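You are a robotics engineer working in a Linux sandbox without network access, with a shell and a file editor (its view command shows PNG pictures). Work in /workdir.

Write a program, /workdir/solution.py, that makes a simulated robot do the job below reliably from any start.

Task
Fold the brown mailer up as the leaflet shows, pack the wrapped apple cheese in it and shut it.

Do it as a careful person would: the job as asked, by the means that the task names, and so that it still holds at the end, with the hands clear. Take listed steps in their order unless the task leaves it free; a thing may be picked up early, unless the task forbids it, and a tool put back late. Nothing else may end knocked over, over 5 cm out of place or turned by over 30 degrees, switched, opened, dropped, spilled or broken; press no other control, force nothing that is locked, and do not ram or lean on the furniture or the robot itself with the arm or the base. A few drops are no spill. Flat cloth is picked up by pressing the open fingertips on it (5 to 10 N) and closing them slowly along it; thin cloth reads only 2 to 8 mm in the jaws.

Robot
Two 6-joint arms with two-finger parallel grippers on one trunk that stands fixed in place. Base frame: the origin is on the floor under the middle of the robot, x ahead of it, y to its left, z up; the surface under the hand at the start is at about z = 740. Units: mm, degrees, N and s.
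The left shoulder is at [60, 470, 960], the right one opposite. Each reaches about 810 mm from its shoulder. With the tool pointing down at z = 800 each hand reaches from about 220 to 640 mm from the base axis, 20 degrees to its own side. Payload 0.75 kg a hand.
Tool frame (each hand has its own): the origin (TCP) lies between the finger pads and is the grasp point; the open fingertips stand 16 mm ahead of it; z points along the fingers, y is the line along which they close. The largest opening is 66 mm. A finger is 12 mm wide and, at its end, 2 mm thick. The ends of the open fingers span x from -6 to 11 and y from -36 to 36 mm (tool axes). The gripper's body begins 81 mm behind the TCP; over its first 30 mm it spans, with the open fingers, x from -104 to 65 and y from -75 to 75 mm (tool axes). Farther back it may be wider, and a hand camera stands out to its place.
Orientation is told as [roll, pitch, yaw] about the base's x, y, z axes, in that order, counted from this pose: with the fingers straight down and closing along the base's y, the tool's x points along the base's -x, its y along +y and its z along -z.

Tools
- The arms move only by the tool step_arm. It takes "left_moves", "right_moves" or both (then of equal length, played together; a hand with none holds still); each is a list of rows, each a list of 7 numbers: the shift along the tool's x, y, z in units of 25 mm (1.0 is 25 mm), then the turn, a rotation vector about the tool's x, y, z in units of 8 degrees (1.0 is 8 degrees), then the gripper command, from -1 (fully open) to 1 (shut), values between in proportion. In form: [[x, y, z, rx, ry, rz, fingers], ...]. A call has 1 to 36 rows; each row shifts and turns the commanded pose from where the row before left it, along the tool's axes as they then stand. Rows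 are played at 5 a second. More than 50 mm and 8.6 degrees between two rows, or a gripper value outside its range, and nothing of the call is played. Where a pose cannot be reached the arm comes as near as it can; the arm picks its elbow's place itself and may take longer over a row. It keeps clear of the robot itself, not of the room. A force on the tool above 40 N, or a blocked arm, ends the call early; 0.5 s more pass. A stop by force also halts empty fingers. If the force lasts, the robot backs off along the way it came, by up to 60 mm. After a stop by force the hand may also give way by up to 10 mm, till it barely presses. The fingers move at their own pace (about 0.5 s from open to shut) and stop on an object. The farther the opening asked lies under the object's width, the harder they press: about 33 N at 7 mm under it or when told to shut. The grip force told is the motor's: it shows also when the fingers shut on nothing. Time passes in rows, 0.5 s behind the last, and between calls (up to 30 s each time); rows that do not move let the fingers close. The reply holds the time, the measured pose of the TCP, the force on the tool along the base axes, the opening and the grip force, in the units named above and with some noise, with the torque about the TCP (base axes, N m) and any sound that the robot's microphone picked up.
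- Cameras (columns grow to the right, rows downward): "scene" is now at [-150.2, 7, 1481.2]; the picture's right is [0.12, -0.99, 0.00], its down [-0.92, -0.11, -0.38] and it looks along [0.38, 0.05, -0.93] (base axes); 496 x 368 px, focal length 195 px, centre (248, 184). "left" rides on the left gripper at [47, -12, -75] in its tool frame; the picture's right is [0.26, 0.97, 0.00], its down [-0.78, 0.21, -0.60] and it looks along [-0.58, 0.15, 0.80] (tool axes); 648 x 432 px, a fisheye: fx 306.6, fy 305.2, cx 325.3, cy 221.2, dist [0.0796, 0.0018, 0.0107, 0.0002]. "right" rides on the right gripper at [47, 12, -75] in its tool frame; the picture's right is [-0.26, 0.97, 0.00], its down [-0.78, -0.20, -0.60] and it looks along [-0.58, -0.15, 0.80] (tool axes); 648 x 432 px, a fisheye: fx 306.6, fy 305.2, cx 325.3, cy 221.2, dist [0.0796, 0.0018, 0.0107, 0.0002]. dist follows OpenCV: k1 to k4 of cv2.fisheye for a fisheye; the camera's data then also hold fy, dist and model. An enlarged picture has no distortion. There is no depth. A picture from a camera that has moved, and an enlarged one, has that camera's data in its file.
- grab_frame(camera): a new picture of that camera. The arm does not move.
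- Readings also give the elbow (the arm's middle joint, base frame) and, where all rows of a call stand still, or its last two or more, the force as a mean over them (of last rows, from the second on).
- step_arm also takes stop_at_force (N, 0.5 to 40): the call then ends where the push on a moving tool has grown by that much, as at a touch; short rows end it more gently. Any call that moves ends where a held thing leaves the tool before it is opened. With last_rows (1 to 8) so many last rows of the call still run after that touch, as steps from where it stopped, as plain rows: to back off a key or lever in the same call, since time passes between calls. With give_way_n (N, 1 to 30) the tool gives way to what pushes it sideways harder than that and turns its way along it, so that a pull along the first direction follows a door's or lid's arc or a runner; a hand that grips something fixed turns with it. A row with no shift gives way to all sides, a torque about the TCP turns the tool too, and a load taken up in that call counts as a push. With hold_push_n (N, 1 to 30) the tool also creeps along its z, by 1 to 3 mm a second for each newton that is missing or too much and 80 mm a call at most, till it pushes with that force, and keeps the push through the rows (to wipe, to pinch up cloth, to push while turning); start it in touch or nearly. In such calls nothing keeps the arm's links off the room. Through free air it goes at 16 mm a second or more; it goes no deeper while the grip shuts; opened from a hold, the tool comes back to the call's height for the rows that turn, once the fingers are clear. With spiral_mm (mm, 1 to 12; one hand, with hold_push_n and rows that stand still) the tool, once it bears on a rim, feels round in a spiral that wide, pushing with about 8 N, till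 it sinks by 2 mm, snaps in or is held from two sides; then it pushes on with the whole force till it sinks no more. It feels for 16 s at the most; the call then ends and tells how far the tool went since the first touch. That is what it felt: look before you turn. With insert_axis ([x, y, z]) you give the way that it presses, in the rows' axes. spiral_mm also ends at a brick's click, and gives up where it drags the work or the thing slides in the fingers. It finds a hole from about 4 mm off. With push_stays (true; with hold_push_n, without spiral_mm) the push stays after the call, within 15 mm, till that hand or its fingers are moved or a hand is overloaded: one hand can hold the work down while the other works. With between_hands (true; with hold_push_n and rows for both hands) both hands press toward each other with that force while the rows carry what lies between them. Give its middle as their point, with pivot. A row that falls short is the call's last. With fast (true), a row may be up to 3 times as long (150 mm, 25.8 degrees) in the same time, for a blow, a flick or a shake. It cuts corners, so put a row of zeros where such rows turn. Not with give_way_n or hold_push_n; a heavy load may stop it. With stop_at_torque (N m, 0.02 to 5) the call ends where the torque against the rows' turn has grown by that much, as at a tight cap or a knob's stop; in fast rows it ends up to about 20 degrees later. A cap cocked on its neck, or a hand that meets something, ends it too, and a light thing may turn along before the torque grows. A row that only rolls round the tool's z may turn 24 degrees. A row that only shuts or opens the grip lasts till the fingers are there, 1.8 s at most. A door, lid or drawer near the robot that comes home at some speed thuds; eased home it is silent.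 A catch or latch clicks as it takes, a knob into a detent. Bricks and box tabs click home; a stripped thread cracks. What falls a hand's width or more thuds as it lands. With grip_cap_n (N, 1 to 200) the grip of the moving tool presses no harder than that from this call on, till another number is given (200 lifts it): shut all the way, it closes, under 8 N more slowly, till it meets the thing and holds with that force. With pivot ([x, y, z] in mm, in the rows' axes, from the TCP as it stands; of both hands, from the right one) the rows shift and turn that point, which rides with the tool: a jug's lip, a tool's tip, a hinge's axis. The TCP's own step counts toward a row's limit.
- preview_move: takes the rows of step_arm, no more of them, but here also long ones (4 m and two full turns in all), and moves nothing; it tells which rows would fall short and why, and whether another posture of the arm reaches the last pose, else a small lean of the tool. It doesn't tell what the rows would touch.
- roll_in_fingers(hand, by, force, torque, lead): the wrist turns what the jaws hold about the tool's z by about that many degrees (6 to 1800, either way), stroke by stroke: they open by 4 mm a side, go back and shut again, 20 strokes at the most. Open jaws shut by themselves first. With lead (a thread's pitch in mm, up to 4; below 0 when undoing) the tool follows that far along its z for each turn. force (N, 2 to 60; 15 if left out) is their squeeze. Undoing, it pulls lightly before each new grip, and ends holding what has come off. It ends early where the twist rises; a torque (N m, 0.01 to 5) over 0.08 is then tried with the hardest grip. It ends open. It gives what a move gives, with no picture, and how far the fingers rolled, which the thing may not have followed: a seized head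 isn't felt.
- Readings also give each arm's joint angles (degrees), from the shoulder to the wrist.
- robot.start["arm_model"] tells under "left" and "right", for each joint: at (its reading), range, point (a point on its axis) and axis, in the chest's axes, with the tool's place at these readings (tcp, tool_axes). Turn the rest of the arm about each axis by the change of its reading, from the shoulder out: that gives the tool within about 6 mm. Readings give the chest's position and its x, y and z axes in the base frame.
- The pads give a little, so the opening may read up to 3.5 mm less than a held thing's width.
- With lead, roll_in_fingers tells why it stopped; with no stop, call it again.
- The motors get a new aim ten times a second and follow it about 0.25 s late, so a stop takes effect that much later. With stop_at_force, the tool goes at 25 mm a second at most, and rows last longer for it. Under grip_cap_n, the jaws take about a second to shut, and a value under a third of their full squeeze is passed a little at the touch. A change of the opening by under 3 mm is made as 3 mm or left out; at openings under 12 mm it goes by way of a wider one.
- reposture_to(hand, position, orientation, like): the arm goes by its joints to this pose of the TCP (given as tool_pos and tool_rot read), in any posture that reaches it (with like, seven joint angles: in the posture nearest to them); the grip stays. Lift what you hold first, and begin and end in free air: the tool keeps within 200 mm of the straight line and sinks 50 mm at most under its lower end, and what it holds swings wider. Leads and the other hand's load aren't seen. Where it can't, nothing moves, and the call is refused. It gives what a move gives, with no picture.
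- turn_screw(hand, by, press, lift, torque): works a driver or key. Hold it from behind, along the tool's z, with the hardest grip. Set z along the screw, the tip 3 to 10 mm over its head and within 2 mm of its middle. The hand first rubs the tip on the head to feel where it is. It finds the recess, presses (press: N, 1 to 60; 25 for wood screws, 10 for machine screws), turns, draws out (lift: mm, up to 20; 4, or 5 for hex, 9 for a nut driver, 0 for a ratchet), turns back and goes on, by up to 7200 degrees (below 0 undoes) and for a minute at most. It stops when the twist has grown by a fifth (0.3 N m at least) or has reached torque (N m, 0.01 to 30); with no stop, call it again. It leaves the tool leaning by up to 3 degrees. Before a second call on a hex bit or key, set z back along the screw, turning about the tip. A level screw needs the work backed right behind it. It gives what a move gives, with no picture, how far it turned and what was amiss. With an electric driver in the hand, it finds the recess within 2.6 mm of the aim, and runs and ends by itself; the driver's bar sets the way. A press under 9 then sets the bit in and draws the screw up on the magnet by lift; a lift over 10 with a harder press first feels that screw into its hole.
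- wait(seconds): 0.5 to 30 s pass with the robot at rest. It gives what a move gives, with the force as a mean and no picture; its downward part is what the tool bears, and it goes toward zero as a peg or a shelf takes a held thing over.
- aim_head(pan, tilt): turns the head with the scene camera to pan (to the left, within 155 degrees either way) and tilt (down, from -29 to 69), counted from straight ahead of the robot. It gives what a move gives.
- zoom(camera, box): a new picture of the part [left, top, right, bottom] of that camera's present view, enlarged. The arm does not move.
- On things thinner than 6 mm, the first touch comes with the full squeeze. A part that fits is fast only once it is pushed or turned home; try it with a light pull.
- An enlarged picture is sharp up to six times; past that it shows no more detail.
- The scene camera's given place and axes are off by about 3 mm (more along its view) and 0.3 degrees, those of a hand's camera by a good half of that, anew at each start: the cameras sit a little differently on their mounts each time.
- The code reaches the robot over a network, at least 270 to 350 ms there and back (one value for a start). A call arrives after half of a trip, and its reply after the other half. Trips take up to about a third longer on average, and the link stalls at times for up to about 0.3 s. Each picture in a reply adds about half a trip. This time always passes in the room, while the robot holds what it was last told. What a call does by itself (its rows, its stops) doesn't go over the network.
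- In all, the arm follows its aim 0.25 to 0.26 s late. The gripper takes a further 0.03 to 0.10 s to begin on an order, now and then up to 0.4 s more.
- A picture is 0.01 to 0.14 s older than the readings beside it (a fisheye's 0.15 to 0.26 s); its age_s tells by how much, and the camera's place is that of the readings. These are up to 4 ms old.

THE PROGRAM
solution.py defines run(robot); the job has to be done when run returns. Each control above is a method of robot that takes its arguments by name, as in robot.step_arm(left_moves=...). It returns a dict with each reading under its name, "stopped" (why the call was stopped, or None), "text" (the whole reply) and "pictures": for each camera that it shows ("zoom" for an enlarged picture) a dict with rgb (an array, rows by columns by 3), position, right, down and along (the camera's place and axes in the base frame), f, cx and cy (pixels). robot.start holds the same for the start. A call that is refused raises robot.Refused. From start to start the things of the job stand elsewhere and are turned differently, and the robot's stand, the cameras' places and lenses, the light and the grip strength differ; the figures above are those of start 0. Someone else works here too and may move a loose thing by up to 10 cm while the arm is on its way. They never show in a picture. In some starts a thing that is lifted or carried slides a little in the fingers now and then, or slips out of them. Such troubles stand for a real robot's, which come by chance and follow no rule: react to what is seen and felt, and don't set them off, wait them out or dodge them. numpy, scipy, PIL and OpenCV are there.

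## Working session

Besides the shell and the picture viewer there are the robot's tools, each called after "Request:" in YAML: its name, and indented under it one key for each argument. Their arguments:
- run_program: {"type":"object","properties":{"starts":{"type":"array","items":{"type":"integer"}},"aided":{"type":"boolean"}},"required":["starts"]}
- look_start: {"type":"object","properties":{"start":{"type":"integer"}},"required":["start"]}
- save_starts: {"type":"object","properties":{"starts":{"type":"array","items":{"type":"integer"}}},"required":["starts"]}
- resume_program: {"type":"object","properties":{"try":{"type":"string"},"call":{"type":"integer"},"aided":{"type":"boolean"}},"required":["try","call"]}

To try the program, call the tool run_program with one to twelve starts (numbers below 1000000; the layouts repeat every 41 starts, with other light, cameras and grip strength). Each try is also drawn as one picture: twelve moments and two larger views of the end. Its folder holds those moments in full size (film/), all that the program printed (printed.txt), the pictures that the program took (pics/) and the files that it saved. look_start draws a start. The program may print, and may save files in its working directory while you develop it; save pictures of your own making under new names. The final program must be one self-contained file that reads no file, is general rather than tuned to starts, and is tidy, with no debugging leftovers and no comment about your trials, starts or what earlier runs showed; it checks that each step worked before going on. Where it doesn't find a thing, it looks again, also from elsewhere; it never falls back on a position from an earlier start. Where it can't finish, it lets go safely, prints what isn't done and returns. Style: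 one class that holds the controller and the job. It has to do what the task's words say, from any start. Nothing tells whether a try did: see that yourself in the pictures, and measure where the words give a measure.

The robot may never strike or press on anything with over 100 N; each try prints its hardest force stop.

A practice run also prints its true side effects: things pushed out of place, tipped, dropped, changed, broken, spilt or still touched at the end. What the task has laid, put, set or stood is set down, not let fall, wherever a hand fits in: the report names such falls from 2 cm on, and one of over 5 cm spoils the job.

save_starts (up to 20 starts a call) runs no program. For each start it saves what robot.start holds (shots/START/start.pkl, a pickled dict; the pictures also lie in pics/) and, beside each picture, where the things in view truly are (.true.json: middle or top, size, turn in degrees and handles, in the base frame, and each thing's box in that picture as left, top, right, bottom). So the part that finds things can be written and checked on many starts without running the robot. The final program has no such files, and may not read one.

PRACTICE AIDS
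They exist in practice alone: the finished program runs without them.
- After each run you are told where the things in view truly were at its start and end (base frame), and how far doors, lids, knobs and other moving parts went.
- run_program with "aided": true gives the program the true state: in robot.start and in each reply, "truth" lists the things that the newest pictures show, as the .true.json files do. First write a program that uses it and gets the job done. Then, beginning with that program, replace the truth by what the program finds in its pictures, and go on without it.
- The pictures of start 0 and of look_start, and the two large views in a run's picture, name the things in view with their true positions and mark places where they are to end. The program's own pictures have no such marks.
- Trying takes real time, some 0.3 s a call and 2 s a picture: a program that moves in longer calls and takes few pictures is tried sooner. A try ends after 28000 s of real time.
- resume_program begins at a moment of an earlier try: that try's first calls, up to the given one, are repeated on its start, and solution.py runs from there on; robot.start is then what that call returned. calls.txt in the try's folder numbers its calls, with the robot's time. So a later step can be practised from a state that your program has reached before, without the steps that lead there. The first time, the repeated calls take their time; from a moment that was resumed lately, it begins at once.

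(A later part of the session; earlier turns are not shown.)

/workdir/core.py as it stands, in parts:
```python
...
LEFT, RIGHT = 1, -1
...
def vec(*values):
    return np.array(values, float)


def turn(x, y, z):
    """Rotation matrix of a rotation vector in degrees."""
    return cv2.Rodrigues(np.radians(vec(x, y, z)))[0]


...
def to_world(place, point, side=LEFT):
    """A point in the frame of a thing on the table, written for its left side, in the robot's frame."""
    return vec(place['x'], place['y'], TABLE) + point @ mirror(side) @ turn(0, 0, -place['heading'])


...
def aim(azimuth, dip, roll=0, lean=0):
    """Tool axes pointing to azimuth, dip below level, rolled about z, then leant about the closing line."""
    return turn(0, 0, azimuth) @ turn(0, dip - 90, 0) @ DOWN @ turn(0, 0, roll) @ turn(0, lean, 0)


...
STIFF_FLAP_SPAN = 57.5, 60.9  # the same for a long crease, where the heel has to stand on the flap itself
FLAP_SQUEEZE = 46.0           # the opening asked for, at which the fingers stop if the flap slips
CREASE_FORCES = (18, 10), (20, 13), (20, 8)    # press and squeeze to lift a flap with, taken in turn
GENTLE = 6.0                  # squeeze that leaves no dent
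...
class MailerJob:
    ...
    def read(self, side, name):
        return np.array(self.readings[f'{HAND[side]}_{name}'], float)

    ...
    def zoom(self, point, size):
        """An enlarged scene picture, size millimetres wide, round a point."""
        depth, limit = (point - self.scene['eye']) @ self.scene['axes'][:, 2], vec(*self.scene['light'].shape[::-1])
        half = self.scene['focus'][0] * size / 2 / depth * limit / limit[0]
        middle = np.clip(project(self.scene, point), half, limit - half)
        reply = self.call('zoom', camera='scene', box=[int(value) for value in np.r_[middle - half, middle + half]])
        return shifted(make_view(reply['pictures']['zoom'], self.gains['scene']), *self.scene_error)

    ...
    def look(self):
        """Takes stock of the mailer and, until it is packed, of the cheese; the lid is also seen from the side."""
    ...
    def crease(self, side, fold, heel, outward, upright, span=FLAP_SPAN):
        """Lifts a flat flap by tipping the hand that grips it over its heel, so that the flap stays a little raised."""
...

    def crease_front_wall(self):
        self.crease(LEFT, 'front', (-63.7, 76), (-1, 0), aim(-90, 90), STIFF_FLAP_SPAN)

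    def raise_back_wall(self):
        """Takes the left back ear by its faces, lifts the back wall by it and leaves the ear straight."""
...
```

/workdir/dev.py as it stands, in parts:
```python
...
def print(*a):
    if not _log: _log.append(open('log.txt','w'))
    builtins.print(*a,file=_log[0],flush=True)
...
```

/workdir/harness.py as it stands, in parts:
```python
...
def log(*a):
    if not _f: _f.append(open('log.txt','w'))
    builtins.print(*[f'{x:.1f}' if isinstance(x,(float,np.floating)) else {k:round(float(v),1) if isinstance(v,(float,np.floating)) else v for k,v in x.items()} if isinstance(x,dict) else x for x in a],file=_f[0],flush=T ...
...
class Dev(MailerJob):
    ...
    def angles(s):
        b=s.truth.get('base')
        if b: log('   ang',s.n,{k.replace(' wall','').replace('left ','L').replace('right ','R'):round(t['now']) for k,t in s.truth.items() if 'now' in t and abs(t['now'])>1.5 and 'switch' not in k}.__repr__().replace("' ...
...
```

```bash
cd /workdir && cat > exp2.py <<'E'
import sys; sys.path.insert(0,'/workdir')
from harness import *
import core
SIDE,FORCES,PACE=LEFT,(24,16),10
class X(Dev):
    def move(s,ways,pace=25,*a,**k): super().move(ways,PACE if pace==10 else pace,*a,**k)
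@guard
def run(robot):
    d=X(robot,'111_start19999'); core.CREASE_FORCES=(FORCES,); log(SIDE,FORCES,PACE)
    d.crease(SIDE,'front',(-63.7,76),(-1,0),aim(-90,90),STIFF_FLAP_SPAN)
    d.zoom(to_world(d.mailer,vec(0,0,10)),500); d.angles()
E
cp exp2.py solution.py; cat > sh.py <<'E'
import re,sys,glob
for r in sys.argv[1:]:
    txt=open(glob.glob(f'/workdir/runs/{r}_*')[0]+'/log.txt').read()
    print('\n'.join(re.sub(r' +',' ',l)[:150] for l in txt.split('\n') if not l.endswith(' go') and 'squeeze 66' not in l and 'resumed' not in l))
E
```

```text
(no output)
```

Request:
resume_program:
  try: "111_start19999"
  call: 212
  aided: true

```text
start 19999: the program ran to its end; ended at 429 s after 16 calls; force stops 0; side effects: none; picture: runs/112_start19999/film.png
truly, at the start (base frame, mm): brown mailer middle [378.0, 292.0, 741.0], turned -120.0 degrees; wrapped apple cheese middle [413.0, -126.0, 756.0], turned -91.0 degrees; brown mailer inside top [381.0, 290.0, 743.0], turned -120.0 degrees; brown mailer right inner wall middle [278.0, 120.0, 741.0], turned to 0.0 degrees (shut 90.0, open 0.0); brown mailer right wall top middle [295.0, 150.0, 741.0], turned to 0.0 degrees (shut 90.0, open 0.0); brown mailer right outer wall middle [313.0, 180.0, 741.0], turned to 0.0 degrees (shut 90.0, open 0.0); brown mailer right back ear middle [396.0, 141.0, 741.0], turned to 0.0 degrees (shut 90.0, open 0.0); brown mailer right lid wing middle [483.0, 104.0, 741.0], turned to 0.0 degrees (shut 90.0, open 0.0); brown mailer right front ear middle [237.0, 233.0, 741.0], turned to -0.0 degrees (shut 90.0, open 0.0); brown mailer front wall middle [298.0, 339.0, 741.0], turned to 0.0 degrees (shut 90.0, open 0.0); brown mailer left front ear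 middle [360.0, 444.0, 741.0], turned to -0.0 degrees (shut 90.0, open 0.0); brown mailer back wall middle [459.0, 246.0, 741.0], turned to -0.0 degrees (shut 90.0, open 0.0); brown mailer left outer wall middle [443.0, 405.0, 741.0], turned to 0.0 degrees (shut 90.0, open 0.0); brown mailer lid middle [537.0, 200.0, 741.0], turned to 0.0 degrees (shut 90.0, open 0.0); brown mailer left wall top middle [461.0, 435.0, 741.0], turned to 0.0 degrees (shut 90.0, open 0.0); brown mailer left inner wall middle [478.0, 465.0, 741.0], turned to 0.0 degrees (shut 90.0, open 0.0)
truly, at the end (base frame, mm): brown mailer middle [386.0, 7.0, 742.0], turned -88.0 degrees; wrapped apple cheese middle [596.0, -289.0, 756.0], turned -90.0 degrees; brown mailer inside top [390.0, 7.0, 743.0], turned -88.0 degrees; brown mailer left inner wall middle [380.0, 204.0, 751.0], turned to 18.2 degrees (shut 90.0, open 0.0); brown mailer right inner wall middle [392.0, -190.0, 753.0], turned to 20.5 degrees (shut 90.0, open 0.0); brown mailer left wall top middle [381.0, 172.0, 742.0], turned to 0.1 degrees (shut 90.0, open 0.0); brown mailer right wall top middle [391.0, -158.0, 742.0], turned to 0.3 degrees (shut 90.0, open 0.0); brown mailer left outer wall middle [382.0, 137.0, 742.0], turned to 0.0 degrees (shut 90.0, open 0.0); brown mailer right outer wall middle [390.0, -123.0, 742.0], turned to 0.0 degrees (shut 90.0, open 0.0); brown mailer left back ear middle [467.0, 132.0, 761.0], turned to 0.5 degrees (shut 90.0, open 0.0); brown mailer right back ear middle [475.0, -113.0, 760.0], turned to 0.0 degrees (shut 90.0, open 0.0); brown mailer left front ear middle [292.0, 126.0, 749.0], turned to 0.0 degrees (shut 90.0, open 0.0); brown mailer right front ear middle [299.0, -118.0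, 749.0], turned to 0.2 degrees (shut 90.0, open 0.0); brown mailer left lid wing middle [541.0, 122.0, 819.0], turned to 0.1 degrees (shut 90.0, open 0.0); brown mailer right lid wing middle [548.0, -98.0, 819.0], turned to 0.0 degrees (shut 90.0, open 0.0); brown mailer back wall middle [472.0, 10.0, 761.0], turned to 38.9 degrees (shut 90.0, open 0.0)
truly, parts that move: brown mailer right inner wall turns from 90 (shut) to 0 (open) degrees: 0 at the start, 0 to 47.1 on the way, 20.5 at the end; brown mailer right wall top turns from 90 (shut) to 0 (open) degrees: 0 at the start, -0.3 to 0.4 on the way, 0.3 at the end; brown mailer right outer wall turns from 90 (shut) to 0 (open) degrees: 0 at the start, 0 to 0.2 on the way, 0 at the end; brown mailer right back ear turns from 90 (shut) to 0 (open) degrees: 0 at the start, 0 to 0 on the way, 0 at the end; brown mailer right lid wing turns from 90 (shut) to 0 (open) degrees: 0 at the start, 0 to 0 on the way, 0 at the end; brown mailer right front ear turns from 90 (shut) to 0 (open) degrees: -0 at the start, -0 to 0.2 on the way, 0.2 at the end; brown mailer front wall turns from 90 (shut) to 0 (open) degrees: 0 at the start, 0 to 46.7 on the way, 15 at the end; brown mailer left front ear turns from 90 (shut) to 0 (open) degrees: -0 at the start, -0 to -0 on the way, 0 at the end
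```

```bash
cd /workdir && cp core.py solution.py; python3 sh.py 112
```

```text
1 (24, 16) 10
218 l tip [-63.4 79. 3.6] err [0.3 2.7 0.6] F [-0.4 -2.9 13. ] w 65.6 [-129. 78.5 1.1] move
219 l tip [-96.5 78.5 2.4] err [-0.2 -0.5 -0.1] F [-1.3 -2.5 26.8] w 66.0 pressed
220 l tip [-63.9 79.5 3.4] err [ 3.3 0.7 -0.4] F [ 1.9 -0.8 24.6] w 58.1 [-121.9 79.5 0.7] squeeze 46.0 16.8
221 l tip [-63.9 79.3 3.9] err [-0.1 -0.1 0.4] F [-5.1 6.7 28. ] w 58.1 [-121.5 79.6 10.8] move
222 l tip [-61.9 78.9 5.7] err [ 1.6 -0.5 2. ] F [-6.7 8.7 30.7] w 58.1 [-112.6 79.1 34. ] move
223 l tip [-60.7 79.1 6.2] err [ 2.9 -0.2 0.4] F [-8.5 7. 29.4] w 58.1 [-102.2 79.2 46.9] move
224 l tip [-62.6 79.4 5.1] err [ 1. -0. -0.8] F [ 3.8 -5.9 16.5] w 58.1 [-117.4 79.5 24.5] move
 ang 228 {Rinner: 20, front: 15, back: 39, Linner: 18} [386.0, 7.0, 742.0] 2.0 0
```

```bash
cd /workdir && sed -i 's/^SIDE,FORCES,PACE=.*/SIDE,FORCES,PACE=RIGHT,(22,15),10/' exp2.py && cp exp2.py solution.py
```

```text
(no output)
```

Request:
resume_program:
  try: "111_start19999"
  call: 212
  aided: true

```text
start 19999: the program ran to its end; ended at 429 s after 16 calls; force stops 0; side effects: none; picture: runs/113_start19999/film.png
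truly, at the start (base frame, mm): brown mailer middle [378.0, 292.0, 741.0], turned -120.0 degrees; wrapped apple cheese middle [413.0, -126.0, 756.0], turned -91.0 degrees; brown mailer inside top [381.0, 290.0, 743.0], turned -120.0 degrees; brown mailer right inner wall middle [278.0, 120.0, 741.0], turned to 0.0 degrees (shut 90.0, open 0.0); brown mailer right wall top middle [295.0, 150.0, 741.0], turned to 0.0 degrees (shut 90.0, open 0.0); brown mailer right outer wall middle [313.0, 180.0, 741.0], turned to 0.0 degrees (shut 90.0, open 0.0); brown mailer right back ear middle [396.0, 141.0, 741.0], turned to 0.0 degrees (shut 90.0, open 0.0); brown mailer right lid wing middle [483.0, 104.0, 741.0], turned to 0.0 degrees (shut 90.0, open 0.0); brown mailer right front ear middle [237.0, 233.0, 741.0], turned to -0.0 degrees (shut 90.0, open 0.0); brown mailer front wall middle [298.0, 339.0, 741.0], turned to 0.0 degrees (shut 90.0, open 0.0); brown mailer left front ear middle [360.0, 444.0, 741.0], turned to -0.0 degrees (shut 90.0, open 0.0); brown mailer back wall middle [459.0, 246.0, 741.0], turned to -0.0 degrees (shut 90.0, open 0.0); brown mailer left outer wall middle [443.0, 405.0, 741.0], turned to 0.0 degrees (shut 90.0, open 0.0); brown mailer lid middle [537.0, 200.0, 741.0], turned to 0.0 degrees (shut 90.0, open 0.0); brown mailer left wall top middle [461.0, 435.0, 741.0], turned to 0.0 degrees (shut 90.0, open 0.0); brown mailer left inner wall middle [478.0, 465.0, 741.0], turned to 0.0 degrees (shut 90.0, open 0.0)
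truly, at the end (base frame, mm): brown mailer middle [389.0, 6.0, 742.0], turned -87.0 degrees; wrapped apple cheese middle [596.0, -289.0, 756.0], turned -90.0 degrees; brown mailer inside top [393.0, 6.0, 743.0], turned -87.0 degrees; brown mailer right inner wall middle [397.0, -191.0, 753.0], turned to 20.5 degrees (shut 90.0, open 0.0); brown mailer left inner wall middle [380.0, 203.0, 751.0], turned to 18.2 degrees (shut 90.0, open 0.0); brown mailer right wall top middle [396.0, -159.0, 742.0], turned to 0.3 degrees (shut 90.0, open 0.0); brown mailer left wall top middle [381.0, 171.0, 742.0], turned to 0.1 degrees (shut 90.0, open 0.0); brown mailer right outer wall middle [394.0, -124.0, 742.0], turned to 0.0 degrees (shut 90.0, open 0.0); brown mailer left outer wall middle [383.0, 136.0, 742.0], turned to 0.0 degrees (shut 90.0, open 0.0); brown mailer left back ear middle [468.0, 132.0, 761.0], turned to 0.5 degrees (shut 90.0, open 0.0); brown mailer right back ear middle [479.0, -112.0, 760.0], turned to 0.0 degrees (shut 90.0, open 0.0); brown mailer right front ear middle [304.0, -120.0, 752.0], turned to 0.2 degrees (shut 90.0, open 0.0); brown mailer left lid wing middle [542.0, 123.0, 819.0], turned to 0.1 degrees (shut 90.0, open 0.0); brown mailer left front ear middle [293.0, 124.0, 752.0], turned to 0.0 degrees (shut 90.0, open 0.0); brown mailer right lid wing middle [552.0, -97.0, 819.0], turned to 0.0 degrees (shut 90.0, open 0.0); brown mailer back wall middle [475.0, 10.0, 761.0], turned to 38.9 degrees (shut 90.0, open 0.0)
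truly, parts that move: brown mailer right inner wall turns from 90 (shut) to 0 (open) degrees: 0 at the start, 0 to 20.5 on the way, 20.5 at the end; brown mailer right wall top turns from 90 (shut) to 0 (open) degrees: 0 at the start, 0 to 0.3 on the way, 0.3 at the end; brown mailer right outer wall turns from 90 (shut) to 0 (open) degrees: 0 at the start, 0 to 0 on the way, 0 at the end; brown mailer right back ear turns from 90 (shut) to 0 (open) degrees: 0 at the start, 0 to 0 on the way, 0 at the end; brown mailer right lid wing turns from 90 (shut) to 0 (open) degrees: 0 at the start, 0 to 0 on the way, 0 at the end; brown mailer right front ear turns from 90 (shut) to 0 (open) degrees: -0 at the start, -0 to 0.2 on the way, 0.2 at the end; brown mailer front wall turns from 90 (shut) to 0 (open) degrees: 0 at the start, 0 to 46.9 on the way, 19.5 at the end; brown mailer left front ear turns from 90 (shut) to 0 (open) degrees: -0 at the start, -0 to -0 on the way, 0 at the end
```

```bash
cd /workdir; python3 sh.py 113; sed -i 's/^SIDE,FORCES,PACE=.*/SIDE,FORCES,PACE=LEFT,(20,13),10/' exp2.py && cp exp2.py solution.py
```

```text
-1 (22, 15) 10
217 r tip [-64.5 79.1 1.7] err [-0.5 -2.9 -1.1] F [ 0.1 -1.1 16.7] w 65.6 [-130. 79. -0.5] move
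219 r tip [-97.5 78.7 0.7] err [-0.2 0.4 0.1] F [-2.1 -3.1 25.5] w 66.0 pressed
220 r tip [-64.6 78.7 2.1] err [3.4 0.3 0.1] F [ 0.9 1.3 26. ] w 58.5 [-123. 79. -0.6] squeeze 46.0 12.8
221 r tip [-64.1 79. 2.5] err [ 0.4 -0.4 0.2] F [-7. -8.8 28.6] w 58.5 [-122.2 79.4 9.2] move
222 r tip [-63.6 79.6 3.2] err [ 1. -0.9 0.8] F [ -8.1 -10.8 29.3] w 58.1 [-114.1 80. 31.9] move
223 r tip [-62.3 79.9 3.9] err [ 2.1 -1. 0.6] F [-10.6 -12.3 30. ] w 58.1 [-103.6 80.1 44.7] move
224 r tip [-63.5 79.2 3.2] err [ 1. -0.5 -0.1] F [ 1.8 2.5 19. ] w 58.1 [-118.2 79.5 22.8] move
 ang 228 {Rinner: 20, front: 20, back: 39, Linner: 18} [389.0, 6.0, 742.0] 3.0 0
```

Request:
resume_program:
  try: "111_start19999"
  call: 212
  aided: true

```text
start 19999: the program ran to its end; ended at 436 s after 18 calls; force stops 0; side effects: none; picture: runs/114_start19999/film.png
truly, at the start (base frame, mm): brown mailer middle [378.0, 292.0, 741.0], turned -120.0 degrees; wrapped apple cheese middle [413.0, -126.0, 756.0], turned -91.0 degrees; brown mailer inside top [381.0, 290.0, 743.0], turned -120.0 degrees; brown mailer right inner wall middle [278.0, 120.0, 741.0], turned to 0.0 degrees (shut 90.0, open 0.0); brown mailer right wall top middle [295.0, 150.0, 741.0], turned to 0.0 degrees (shut 90.0, open 0.0); brown mailer right outer wall middle [313.0, 180.0, 741.0], turned to 0.0 degrees (shut 90.0, open 0.0); brown mailer right back ear middle [396.0, 141.0, 741.0], turned to 0.0 degrees (shut 90.0, open 0.0); brown mailer right lid wing middle [483.0, 104.0, 741.0], turned to 0.0 degrees (shut 90.0, open 0.0); brown mailer right front ear middle [237.0, 233.0, 741.0], turned to -0.0 degrees (shut 90.0, open 0.0); brown mailer front wall middle [298.0, 339.0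, 741.0], turned to 0.0 degrees (shut 90.0, open 0.0); brown mailer left front ear middle [360.0, 444.0, 741.0], turned to -0.0 degrees (shut 90.0, open 0.0); brown mailer back wall middle [459.0, 246.0, 741.0], turned to -0.0 degrees (shut 90.0, open 0.0); brown mailer left outer wall middle [443.0, 405.0, 741.0], turned to 0.0 degrees (shut 90.0, open 0.0); brown mailer lid middle [537.0, 200.0, 741.0], turned to 0.0 degrees (shut 90.0, open 0.0); brown mailer left wall top middle [461.0, 435.0, 741.0], turned to 0.0 degrees (shut 90.0, open 0.0); brown mailer left inner wall middle [478.0, 465.0, 741.0], turned to 0.0 degrees (shut 90.0, open 0.0)
truly, at the end (base frame, mm): brown mailer middle [386.0, 7.0, 742.0], turned -88.0 degrees; wrapped apple cheese middle [596.0, -289.0, 756.0], turned -90.0 degrees; brown mailer inside top [390.0, 7.0, 743.0], turned -88.0 degrees; brown mailer left inner wall middle [379.0, 204.0, 751.0], turned to 18.2 degrees (shut 90.0, open 0.0); brown mailer right inner wall middle [393.0, -190.0, 753.0], turned to 20.5 degrees (shut 90.0, open 0.0); brown mailer left wall top middle [380.0, 171.0, 742.0], turned to 0.1 degrees (shut 90.0, open 0.0); brown mailer right wall top middle [392.0, -158.0, 742.0], turned to 0.3 degrees (shut 90.0, open 0.0); brown mailer left outer wall middle [381.0, 137.0, 742.0], turned to 0.1 degrees (shut 90.0, open 0.0); brown mailer right outer wall middle [390.0, -123.0, 742.0], turned to 0.1 degrees (shut 90.0, open 0.0); brown mailer left back ear middle [466.0, 132.0, 761.0], turned to 0.5 degrees (shut 90.0, open 0.0); brown mailer right back ear middle [475.0, -113.0, 760.0], turned to 0.0 degrees (shut 90.0, open 0.0); brown mailer left front ear middle [290.0, 126.0, 744.0], turned to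 0.0 degrees (shut 90.0, open 0.0); brown mailer right front ear middle [299.0, -119.0, 744.0], turned to 0.2 degrees (shut 90.0, open 0.0); brown mailer left lid wing middle [540.0, 123.0, 819.0], turned to 0.1 degrees (shut 90.0, open 0.0); brown mailer right lid wing middle [548.0, -98.0, 819.0], turned to 0.0 degrees (shut 90.0, open 0.0); brown mailer back wall middle [472.0, 10.0, 761.0], turned to 38.7 degrees (shut 90.0, open 0.0)
truly, parts that move: brown mailer right inner wall turns from 90 (shut) to 0 (open) degrees: 0 at the start, 0 to 20.5 on the way, 20.5 at the end; brown mailer right wall top turns from 90 (shut) to 0 (open) degrees: 0 at the start, 0 to 0.3 on the way, 0.3 at the end; brown mailer right outer wall turns from 90 (shut) to 0 (open) degrees: 0 at the start, 0 to 0.1 on the way, 0.1 at the end; brown mailer right back ear turns from 90 (shut) to 0 (open) degrees: 0 at the start, 0 to 0 on the way, 0 at the end; brown mailer right lid wing turns from 90 (shut) to 0 (open) degrees: 0 at the start, 0 to 0 on the way, 0 at the end; brown mailer right front ear turns from 90 (shut) to 0 (open) degrees: -0 at the start, -0 to 0.2 on the way, 0.2 at the end; brown mailer front wall turns from 90 (shut) to 0 (open) degrees: 0 at the start, 0 to 8.6 on the way, 4.3 at the end; brown mailer left front ear turns from 90 (shut) to 0 (open) degrees: -0 at the start, -0 to -0 on the way, 0 at the end
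```

```bash
cd /workdir && cp core.py solution.py; python3 sh.py 114
```

```text
1 (20, 13) 10
215 l tip [-65.4 77.1 3.6] err [-1.8 1. 0.6] F [-0.8 1.2 14.7] w 66.0 [-131.3 77.3 1.1] move
216 l tip [-98.3 77.6 2.7] err [-0. 0.5 0.2] F [ 0.5 0. 26.9] w 66.0 pressed
217 l tip [-65.1 77.6 3.8] err [ 4.8 0.8 -0.1] F [ 0.8 0. 24. ] w 56.4 [-121.5 77.8 1. ] squeeze 46.0 12.5
222 l tip [-61.2 74.7 3.6] err [ 0.8 -1.2 0.9] F [-5.2 7.2 9.5] w 66.0 [-127.1 74.7 1.6] move
223 l tip [-93.9 74.9 2.6] err [0.3 0.2 0. ] F [-7. 8.6 25.8] w 65.6 pressed
224 l tip [-61.5 74.6 3.6] err [2.8 0. 0. ] F [-3.5 6.7 27.1] w 59.8 [-121.2 74.6 1.6] squeeze 46.0 12.7
225 l tip [-61.7 74.8 3.8] err [-0.3 0.1 0.1] F [-5. 6.3 25. ] w 59.8 [-121.1 74.9 10.9] move
226 l tip [-64.4 75.2 4.7] err [ 3.3 0.7 -2.5] F [-2.2 2.3 19.9] w 45.2 [-103.6 75.2 27.2] move
 ang 230 {Rinner: 20, front: 4, back: 39, Linner: 18} [386.0, 7.0, 742.0] 2.0 0
```

```bash
cd /workdir && python3 - <<'E'
s=open('core.py').read()
a="CREASE_FORCES = (18, 10), (20, 13), (20, 8)    # press and squeeze to lift a flap with, taken in turn"
b="CREASE_FORCES = (18, 10), (22, 15), (23, 17)   # press and squeeze to lift a flap with, taken in turn"
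assert a in s; s=s.replace(a,b)
a="""    def crease_front_wall(self):
        self.crease(LEFT, 'front', (-63.7, 76), (-1, 0), aim(-90, 90), STIFF_FLAP_SPAN)
"""
b="""    def crease_front_wall(self):
        \"\"\"Its long crease is stiff; if the wall slips from one hand, the other hand has its turn.\"\"\"
        self.crease(RIGHT if self.repeats % 2 else LEFT, 'front', (-63.7, 76), (-1, 0), aim(-90, 90), STIFF_FLAP_SPAN)
"""
assert a in s; s=s.replace(a,b)
open('core.py','w').write(s)
print(max(map(len,s.split('\n'))))
E
diff core.py final_v3.py; cat > solution.py <<'E'
import sys; sys.path.insert(0,'/workdir')
from harness import *
@guard
def run(robot):
    d=Dev(robot,'111_start19999'); d.look(); d.until='overbend_front_wall'; d.run()
E
```

```text
120
598c598
< CREASE_FORCES = (18, 10), (22, 15), (23, 17)   # press and squeeze to lift a flap with, taken in turn
---
> CREASE_FORCES = (18, 10), (20, 13), (20, 8)    # press and squeeze to lift a flap with, taken in turn
1240,1241c1240
<         """Its long crease is stiff; if the wall slips from one hand, the other hand has its turn."""
<         self.crease(RIGHT if self.repeats % 2 else LEFT, 'front', (-63.7, 76), (-1, 0), aim(-90, 90), STIFF_FLAP_SPAN)
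---
>         self.crease(LEFT, 'front', (-63.7, 76), (-1, 0), aim(-90, 90), STIFF_FLAP_SPAN)
```

Request:
resume_program:
  try: "111_start19999"
  call: 212
  aided: true

```text
start 19999: the program ran to its end; ended at 620 s after 99 calls; force stops 0; side effects: none; picture: runs/115_start19999/film.png
truly, at the start (base frame, mm): brown mailer middle [378.0, 292.0, 741.0], turned -120.0 degrees; wrapped apple cheese middle [413.0, -126.0, 756.0], turned -91.0 degrees; brown mailer inside top [381.0, 290.0, 743.0], turned -120.0 degrees; brown mailer right inner wall middle [278.0, 120.0, 741.0], turned to 0.0 degrees (shut 90.0, open 0.0); brown mailer right wall top middle [295.0, 150.0, 741.0], turned to 0.0 degrees (shut 90.0, open 0.0); brown mailer right outer wall middle [313.0, 180.0, 741.0], turned to 0.0 degrees (shut 90.0, open 0.0); brown mailer right back ear middle [396.0, 141.0, 741.0], turned to 0.0 degrees (shut 90.0, open 0.0); brown mailer right lid wing middle [483.0, 104.0, 741.0], turned to 0.0 degrees (shut 90.0, open 0.0); brown mailer right front ear middle [237.0, 233.0, 741.0], turned to -0.0 degrees (shut 90.0, open 0.0); brown mailer front wall middle [298.0, 339.0, 741.0], turned to 0.0 degrees (shut 90.0, open 0.0); brown mailer left front ear middle [360.0, 444.0, 741.0], turned to -0.0 degrees (shut 90.0, open 0.0); brown mailer back wall middle [459.0, 246.0, 741.0], turned to -0.0 degrees (shut 90.0, open 0.0); brown mailer left outer wall middle [443.0, 405.0, 741.0], turned to 0.0 degrees (shut 90.0, open 0.0); brown mailer lid middle [537.0, 200.0, 741.0], turned to 0.0 degrees (shut 90.0, open 0.0); brown mailer left wall top middle [461.0, 435.0, 741.0], turned to 0.0 degrees (shut 90.0, open 0.0); brown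 mailer left inner wall middle [478.0, 465.0, 741.0], turned to 0.0 degrees (shut 90.0, open 0.0)
truly, at the end (base frame, mm): brown mailer middle [398.0, -4.0, 742.0], turned -90.0 degrees; wrapped apple cheese middle [596.0, -289.0, 756.0], turned -90.0 degrees; brown mailer inside top [402.0, -4.0, 743.0], turned -90.0 degrees; brown mailer right inner wall middle [400.0, -201.0, 753.0], turned to 20.5 degrees (shut 90.0, open 0.0); brown mailer left inner wall middle [397.0, 194.0, 751.0], turned to 18.2 degrees (shut 90.0, open 0.0); brown mailer right wall top middle [399.0, -169.0, 742.0], turned to 0.3 degrees (shut 90.0, open 0.0); brown mailer left wall top middle [398.0, 161.0, 742.0], turned to 0.1 degrees (shut 90.0, open 0.0); brown mailer right outer wall middle [399.0, -134.0, 742.0], turned to 0.0 degrees (shut 90.0, open 0.0); brown mailer left outer wall middle [398.0, 126.0, 742.0], turned to 0.0 degrees (shut 90.0, open 0.0); brown mailer left front ear middle [323.0, 113.0, 773.0], turned to -34.3 degrees (shut 90.0, open 0.0); brown mailer right front ear middle [323.0, -121.0, 773.0], turned to -36.2 degrees (shut 90.0, open 0.0); brown mailer right back ear middle [484.0, -126.0, 760.0], turned to 0.0 degrees (shut 90.0, open 0.0); brown mailer left back ear middle [483.0, 119.0, 760.0], turned to 0.5 degrees (shut 90.0, open 0.0); brown mailer right lid wing middle [558.0, -113.0, 818.0], turned to 0.0 degrees (shut 90.0, open 0.0); brown mailer left lid wing middle [557.0, 107.0, 818.0], turned to 0.1 degrees (shut 90.0, open 0.0); brown mailer front wall middle [339.0, -4.0, 773.0], turned to 93.7 degrees (shut 90.0, open 0.0)
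truly, parts that move: brown mailer right inner wall turns from 90 (shut) to 0 (open) degrees: 0 at the start, 0 to 20.5 on the way, 20.5 at the end; brown mailer right wall top turns from 90 (shut) to 0 (open) degrees: 0 at the start, 0 to 0.3 on the way, 0.3 at the end; brown mailer right outer wall turns from 90 (shut) to 0 (open) degrees: 0 at the start, 0 to 0 on the way, 0 at the end; brown mailer right back ear turns from 90 (shut) to 0 (open) degrees: 0 at the start, 0 to 0 on the way, 0 at the end; brown mailer right lid wing turns from 90 (shut) to 0 (open) degrees: 0 at the start, 0 to 0 on the way, 0 at the end; brown mailer right front ear turns from 90 (shut) to 0 (open) degrees: -0 at the start, -64.5 to 0.2 on the way, -36.2 at the end; brown mailer front wall turns from 90 (shut) to 0 (open) degrees: 0 at the start, 0 to 156.7 on the way, 93.7 at the end; brown mailer left front ear turns from 90 (shut) to 0 (open) degrees: -0 at the start, -61.5 to 0.1 on the way, -34.3 at the end
```

```bash
cd /workdir && cp core.py solution.py; python3 sh.py 115 | grep -v "pressed" | cut -c1-135 | head -40
```

```text
 ang 213 {Rinner: 20, back: 39, Linner: 18} [388.0, 6.0, 742.0] 2.0 0
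>> shift_mailer
230 l tip [ 18.9 124.4 4.9] err [-1.3 0.4 0.1] F [-9.4 5.9 12.2] w 0.0 [ 18.9 124.4 4.9] slide
230 r tip [ 4.6 140.2 3.1] err [-0.8 0.5 0.1] F [-4.4 4.7 15.5] w 0.0 [ 4.6 140.2 3.1] slide
 ang 233 {Rinner: 20, back: 39, Linner: 18} [399.0, -3.0, 742.0] 1.0 0
== shift_mailer: call 236 t 438.4 398.9 -2.3 0.7
>> crease_front_wall
244 l tip [-64.8 80.3 4. ] err [3.8 0.7 0.1] F [ 0.9 -1.5 20.3] w 56.8 [-121.6 80.4 1.3] squeeze 46.0 9.2
253 l tip [-61.2 75.6 4.3] err [ 4.1 -0.1 0.9] F [-3. 5.7 22.7] w 59.5 [-120.7 75.6 2.1] squeeze 46.0 8.5
254 l tip [-61.2 75.8 4.1] err [-0.1 0.2 -0.3] F [-4.5 5.8 22. ] w 59.5 [-120.3 75.8 11.1] tip_over
255 l tip [-62. 75.4 4.9] err [ 3.7 -0. -2.3] F [-1.8 2.2 16.9] w 48.3 [-104.2 75.4 28.5] tip_over
 ang 259 {Rinner: 20, back: 38, Linner: 18} [398.0, -4.0, 741.0] 0.0 0
== crease_front_wall: call 262 t 494.9 397.6 -2.8 0.2
>> crease_front_wall
270 r tip [-64.6 77.9 2.1] err [ 2.6 -0.2 -0.7] F [ 2.2 0.7 25.1] w 58.1 [-122.6 78.1 -0.6] squeeze 46.0 12.2
271 r tip [-64.1 78.3 2.1] err [ 0.4 -0.4 -0. ] F [-7.1 -7.6 28. ] w 58.1 [-121.8 78.6 9. ] tip_over
272 r tip [-63.5 78.4 3.6] err [ 0.8 -0.5 1.3] F [-9.8 -9.3 28.7] w 58.1 [-114.1 78.9 32.1] tip_over
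273 r tip [-62. 78.9 4.4] err [ 2.2 -1. 0.7] F [-9.7 -9.5 29. ] w 58.1 [-103.5 79.2 45. ] tip_over
274 r tip [-63.8 77.9 3.2] err [ 0.6 -0.1 -0.5] F [ 2.8 3.6 18.1] w 58.1 [-118.5 78.3 22.7] tip_over
 ang 278 {Rinner: 20, front: 19, back: 38, Linner: 18} [398.0, -5.0, 742.0] 0.0 0
== crease_front_wall: call 281 t 539.2 398.0 -3.4 0.4
>> overbend_front_wall
292 l tip [-118.8 68.6 9.8] err [2.9 1. 0.9] F [-7.2 6.2 4.6] w 66.0 [-52.9 72.7 9.6] overbend_front_wall
293 l tip [-104.2 69. 36.1] err [2.1 0.9 1.3] F [-5.2 0.7 -6.7] w 66.0 [-38.3 72.3 36.1] swing
294 l tip [-72.4 69.3 55.1] err [7.7 1.9 4.9] F [-9.5 5.4 2.1] w 66.0 [-6.5 73.7 55.9] swing
295 l tip [-45.1 70.6 55.6] err [8.7 3.6 2.8] F [-10.1 3.6 2. ] w 66.0 [20.7 75.7 56.2] swing
296 l tip [-23.7 72.3 45.3] err [7.7 4.8 1.4] F [-8.4 3. 3.2] w 66.0 [42.1 76.6 46. ] swing
297 l tip [-19.3 72.4 41.8] err [7.3 5. 1.6] F [-10. 4.9 9.1] w 66.0 [46.6 77. 42.4] swing
298 l tip [-17. 72.6 38.4] err [5.4 5. 2.3] F [-10.7 6.6 11.3] w 66.0 [48.9 76.9 38.2] swing
299 l tip [-14. 72.4 35.3] err [4.5 5. 3.9] F [-9.9 9.2 15.7] w 66.0 [51.9 76.9 34.9] swing
300 l tip [-11. 72.3 31.4] err [4.3 4.7 5.4] F [-11.8 11.7 18.4] w 66.0 [54.9 76.3 31. ] swing
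302 l tip [-70.3 67.1 52.4] err [-0.8 -0.6 -0.6] F [ 5.9 -7. -4.1] w 66.0 [-4.4 71.1 52.2] swing
 ang 308 {Rinner: 20, Rfront ear: -36, front: 94, Lfront ear: -34, back: 38, Linner: 18} [398.0, -4.0, 742.0] 0.0 0
== overbend_front_wall: call 311 t 619.9 399.3 -2.8 0.4
```

```bash
cd /workdir && cp core.py solution.py && cp core.py final_v4.py && export OMP_NUM_THREADS=1 && python3 -c "import solution; print([s%41 for s in (777,6006,91234,432100,1500,36035,123032,88888,640000,2025)])"; for s in 777 6006 91234 432100 1500 36035 123032 88888 640000 2025; do ls -d runs/*_start$s shots/$s 2>/dev/null; done; md5sum solution.py final_v4.py
```

```text
[39, 20, 9, 1, 24, 37, 32, 0, 31, 16]
7a07df85ed16ac0341f9835b05d37080  solution.py
7a07df85ed16ac0341f9835b05d37080  final_v4.py
```

Request:
run_program:
  starts: [777,6006,91234,432100,1500,36035,123032,88888,640000,2025]

```text
start 777: the program ran to its end; ended at 1200 s after 578 calls; force stops 0; side effects: none; picture: runs/116_start777/film.png
truly, at the start (base frame, mm): brown mailer middle [320.0, 117.0, 741.0], turned -89.0 degrees; wrapped apple cheese middle [266.0, -230.0, 756.0], turned -92.0 degrees; brown mailer inside top [324.0, 117.0, 743.0], turned -89.0 degrees; brown mailer left back ear middle [408.0, 242.0, 741.0], turned to 0.0 degrees (shut 90.0, open 0.0); brown mailer left lid wing middle [502.0, 233.0, 741.0], turned to 0.0 degrees (shut 90.0, open 0.0); brown mailer left outer wall middle [316.0, 247.0, 741.0], turned to 0.0 degrees (shut 90.0, open 0.0); brown mailer back wall middle [413.0, 120.0, 741.0], turned to -0.0 degrees (shut 90.0, open 0.0); brown mailer left wall top middle [315.0, 282.0, 741.0], turned to 0.0 degrees (shut 90.0, open 0.0); brown mailer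 left inner wall middle [314.0, 316.0, 741.0], turned to 0.0 degrees (shut 90.0, open 0.0); brown mailer lid middle [504.0, 122.0, 741.0], turned to 0.0 degrees (shut 90.0, open 0.0); brown mailer left front ear middle [225.0, 237.0, 741.0], turned to -0.0 degrees (shut 90.0, open 0.0); brown mailer tuck flap middle [592.0, 124.0, 741.0], turned to 0.0 degrees (shut 90.0, open 0.0); brown mailer front wall middle [227.0, 115.0, 741.0], turned to 0.0 degrees (shut 90.0, open 0.0); brown mailer right inner wall middle [325.0, -82.0, 741.0], turned to 0.0 degrees (shut 90.0, open 0.0); brown mailer right wall top middle [324.0, -47.0, 741.0], turned to 0.0 degrees (shut 90.0, open 0.0); brown mailer right front ear middle [231.0, -7.0, 741.0], turned to -0.0 degrees (shut 90.0, open 0.0)
truly, at the end (base frame, mm): brown mailer middle [410.0, 1.0, 741.0], turned -89.0 degrees; wrapped apple cheese middle [411.0, -1.0, 759.0], turned 1.0 degrees; brown mailer left wall top middle [409.0, 96.0, 805.0], turned to 90.0 degrees (shut 90.0, open 0.0); brown mailer right wall top middle [411.0, -94.0, 805.0], turned to 80.1 degrees (shut 90.0, open 0.0); brown mailer left outer wall middle [409.0, 100.0, 773.0], turned to 89.6 degrees (shut 90.0, open 0.0); brown mailer right outer wall middle [411.0, -97.0, 773.0], turned to 89.6 degrees (shut 90.0, open 0.0); brown mailer left front ear middle [375.0, 96.0, 772.0], turned to 89.5 degrees (shut 90.0, open 0.0); brown mailer left inner wall middle [409.0, 93.0, 774.0], turned to 89.4 degrees (shut 90.0, open 0.0); brown mailer left back ear middle [443.0, 97.0, 771.0], turned to 89.6 degrees (shut 90.0, open 0.0); brown mailer left lid wing middle [410.0, 89.0, 779.0], turned to 89.0 degrees (shut 90.0, open 0.0); brown mailer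 right inner wall middle [411.0, -90.0, 775.0], turned to 99.2 degrees (shut 90.0, open 0.0); brown mailer right front ear middle [377.0, -94.0, 772.0], turned to 89.5 degrees (shut 90.0, open 0.0); brown mailer right lid wing middle [411.0, -86.0, 779.0], turned to 89.0 degrees (shut 90.0, open 0.0); brown mailer lid middle [411.0, 1.0, 802.0], turned to 91.0 degrees (shut 90.0, open 0.0); brown mailer tuck flap middle [351.0, 1.0, 772.0], turned to 88.6 degrees (shut 90.0, open 0.0); brown mailer front wall middle [348.0, 0.0, 773.0], turned to 89.2 degrees (shut 90.0, open 0.0)
truly, parts that move: brown mailer left back ear turns from 90 (shut) to 0 (open) degrees: 0 at the start, -44.8 to 156.4 on the way, 89.6 at the end; brown mailer left lid wing turns from 90 (shut) to 0 (open) degrees: 0 at the start, 0 to 90.3 on the way, 89 at the end; brown mailer left outer wall turns from 90 (shut) to 0 (open) degrees: 0 at the start, -0.5 to 90.4 on the way, 89.6 at the end; brown mailer back wall turns from 90 (shut) to 0 (open) degrees: -0 at the start, -0 to 152.3 on the way, 91.1 at the end; brown mailer left wall top turns from 90 (shut) to 0 (open) degrees: 0 at the start, -0.5 to 105.1 on the way, 90 at the end; brown mailer left inner wall turns from 90 (shut) to 0 (open) degrees: 0 at the start, 0 to 110.1 on the way, 89.4 at the end; brown mailer lid turns from 90 (shut) to 0 (open) degrees: 0 at the start, -4 to 91 on the way, 91 at the end; brown mailer left front ear turns from 90 (shut) to 0 (open) degrees: -0 at the start, -61.4 to 144.7 on the way, 89.5 at the end
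The mailer is folded and shut, with the cheese in it.

start 6006: the program ran to its end; ended at 1110 s after 515 calls; force stops 0; side effects: none; picture: runs/116_start6006/film.png
truly, at the start (base frame, mm): brown mailer middle [269.0, 210.0, 741.0], turned -121.0 degrees; wrapped apple cheese middle [272.0, -133.0, 756.0], turned -103.0 degrees; brown mailer inside top [272.0, 208.0, 743.0], turned -121.0 degrees; brown mailer right lid wing middle [370.0, 19.0, 741.0], turned to 0.0 degrees (shut 90.0, open 0.0); brown mailer left inner wall middle [373.0, 380.0, 741.0], turned to 0.0 degrees (shut 90.0, open 0.0); brown mailer left wall top middle [355.0, 351.0, 741.0], turned to 0.0 degrees (shut 90.0, open 0.0); brown mailer right back ear middle [284.0, 58.0, 741.0], turned to 0.0 degrees (shut 90.0, open 0.0); brown mailer left front ear middle [254.0, 362.0, 741.0], turned to -0.0 degrees (shut 90.0, open 0.0); brown mailer left outer wall middle [337.0, 321.0, 741.0], turned to 0.0 degrees (shut 90.0, open 0.0); brown mailer lid middle [427.0, 114.0, 741.0], turned to 0.0 degrees (shut 90.0, open 0.0); brown mailer tuck flap middle [502.0, 69.0, 741.0], turned to 0.0 degrees (shut 90.0, open 0.0); brown mailer back wall middle [349.0, 162.0, 741.0], turned to -0.0 degrees (shut 90.0, open 0.0); brown mailer right wall top middle [183.0, 69.0, 741.0], turned to 0.0 degrees (shut 90.0, open 0.0); brown mailer right outer wall middle [201.0, 99.0, 741.0], turned to 0.0 degrees (shut 90.0, open 0.0); brown mailer right inner wall middle [165.0, 40.0, 741.0], turned to 0.0 degrees (shut 90.0, open 0.0); brown mailer left back ear middle [411.0, 267.0, 741.0], turned to 0.0 degrees (shut 90.0, open 0.0)
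truly, at the end (base frame, mm): brown mailer middle [391.0, 5.0, 741.0], turned -89.0 degrees; wrapped apple cheese middle [392.0, 5.0, 759.0], turned 1.0 degrees; brown mailer left wall top middle [390.0, 100.0, 805.0], turned to 81.0 degrees (shut 90.0, open 0.0); brown mailer right wall top middle [392.0, -90.0, 805.0], turned to 83.2 degrees (shut 90.0, open 0.0); brown mailer left outer wall middle [390.0, 104.0, 773.0], turned to 89.6 degrees (shut 90.0, open 0.0); brown mailer right outer wall middle [392.0, -93.0, 773.0], turned to 89.6 degrees (shut 90.0, open 0.0); brown mailer left inner wall middle [390.0, 96.0, 775.0], turned to 98.3 degrees (shut 90.0, open 0.0); brown mailer left front ear middle [356.0, 100.0, 772.0], turned to 89.5 degrees (shut 90.0, open 0.0); brown mailer right inner wall middle [392.0, -87.0, 774.0], turned to 97.2 degrees (shut 90.0, open 0.0); brown mailer left back ear middle [424.0, 100.0, 771.0], turned to 89.6 degrees (shut 90.0, open 0.0); brown mailer left lid wing middle [391.0, 92.0, 779.0], turned to 89.0 degrees (shut 90.0, open 0.0); brown mailer right front ear middle [358.0, -90.0, 772.0], turned to 89.5 degrees (shut 90.0, open 0.0); brown mailer right back ear middle [425.0, -90.0, 771.0], turned to 89.6 degrees (shut 90.0, open 0.0); brown mailer right lid wing middle [392.0, -83.0, 779.0], turned to 87.9 degrees (shut 90.0, open 0.0); brown mailer lid middle [391.0, 5.0, 802.0], turned to 91.0 degrees (shut 90.0, open 0.0); brown mailer tuck flap middle [332.0, 5.0, 772.0], turned to 88.6 degrees (shut 90.0, open 0.0)
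truly, parts that move: brown mailer right lid wing turns from 90 (shut) to 0 (open) degrees: 0 at the start, 0 to 89.8 on the way, 87.9 at the end; brown mailer left inner wall turns from 90 (shut) to 0 (open) degrees: 0 at the start, 0 to 107.6 on the way, 98.3 at the end; brown mailer left wall top turns from 90 (shut) to 0 (open) degrees: 0 at the start, -0.5 to 105.4 on the way, 81 at the end; brown mailer right back ear turns from 90 (shut) to 0 (open) degrees: 0 at the start, -47.7 to 155.5 on the way, 89.6 at the end; brown mailer left front ear turns from 90 (shut) to 0 (open) degrees: -0 at the start, -64.4 to 147.6 on the way, 89.5 at the end; brown mailer left outer wall turns from 90 (shut) to 0 (open) degrees: 0 at the start, -0.4 to 90.1 on the way, 89.6 at the end; brown mailer lid turns from 90 (shut) to 0 (open) degrees: 0 at the start, -4.1 to 91 on the way, 91 at the end; brown mailer tuck flap turns from 90 (shut) to 0 (open) degrees: 0 at the start, 0 to 119.7 on the way, 88.6 at the end
The mailer is folded and shut, with the cheese in it.

start 91234: the program ran to its end; ended at 1424 s after 674 calls; force stops 1, the hardest at 40 N; side effects: none; picture: runs/116_start91234/film.png
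truly, at the start (base frame, mm): brown mailer middle [398.0, 308.0, 741.0], turned -79.0 degrees; wrapped apple cheese middle [420.0, -70.0, 756.0], turned -90.0 degrees; brown mailer inside top [402.0, 309.0, 743.0], turned -79.0 degrees; brown mailer right inner wall middle [437.0, 113.0, 741.0], turned to 0.0 degrees (shut 90.0, open 0.0); brown mailer right front ear middle [332.0, 170.0, 741.0], turned to -0.0 degrees (shut 90.0, open 0.0); brown mailer right wall top middle [431.0, 146.0, 741.0], turned to 0.0 degrees (shut 90.0, open 0.0); brown mailer left front ear middle [284.0, 410.0, 741.0], turned to -0.0 degrees (shut 90.0, open 0.0); brown mailer left outer wall middle [372.0, 435.0, 741.0], turned to 0.0 degrees (shut 90.0, open 0.0); brown mailer right outer wall middle [424.0, 181.0, 741.0], turned to 0.0 degrees (shut 90.0, open 0.0); brown mailer left wall top middle [366.0, 470.0, 741.0], turned to 0.0 degrees (shut 90.0, open 0.0); brown mailer left inner wall middle [359.0, 503.0, 741.0], turned to 0.0 degrees (shut 90.0, open 0.0); brown mailer front wall middle [307.0, 290.0, 741.0], turned to 0.0 degrees (shut 90.0, open 0.0); brown mailer left back ear middle [464.0, 446.0, 741.0], turned to 0.0 degrees (shut 90.0, open 0.0); brown mailer back wall middle [489.0, 326.0, 741.0], turned to -0.0 degrees (shut 90.0, open 0.0); brown mailer right back ear middle [512.0, 206.0, 741.0], turned to 0.0 degrees (shut 90.0, open 0.0); brown mailer left lid wing middle [558.0, 453.0, 741.0], turned to 0.0 degrees (shut 90.0, open 0.0)
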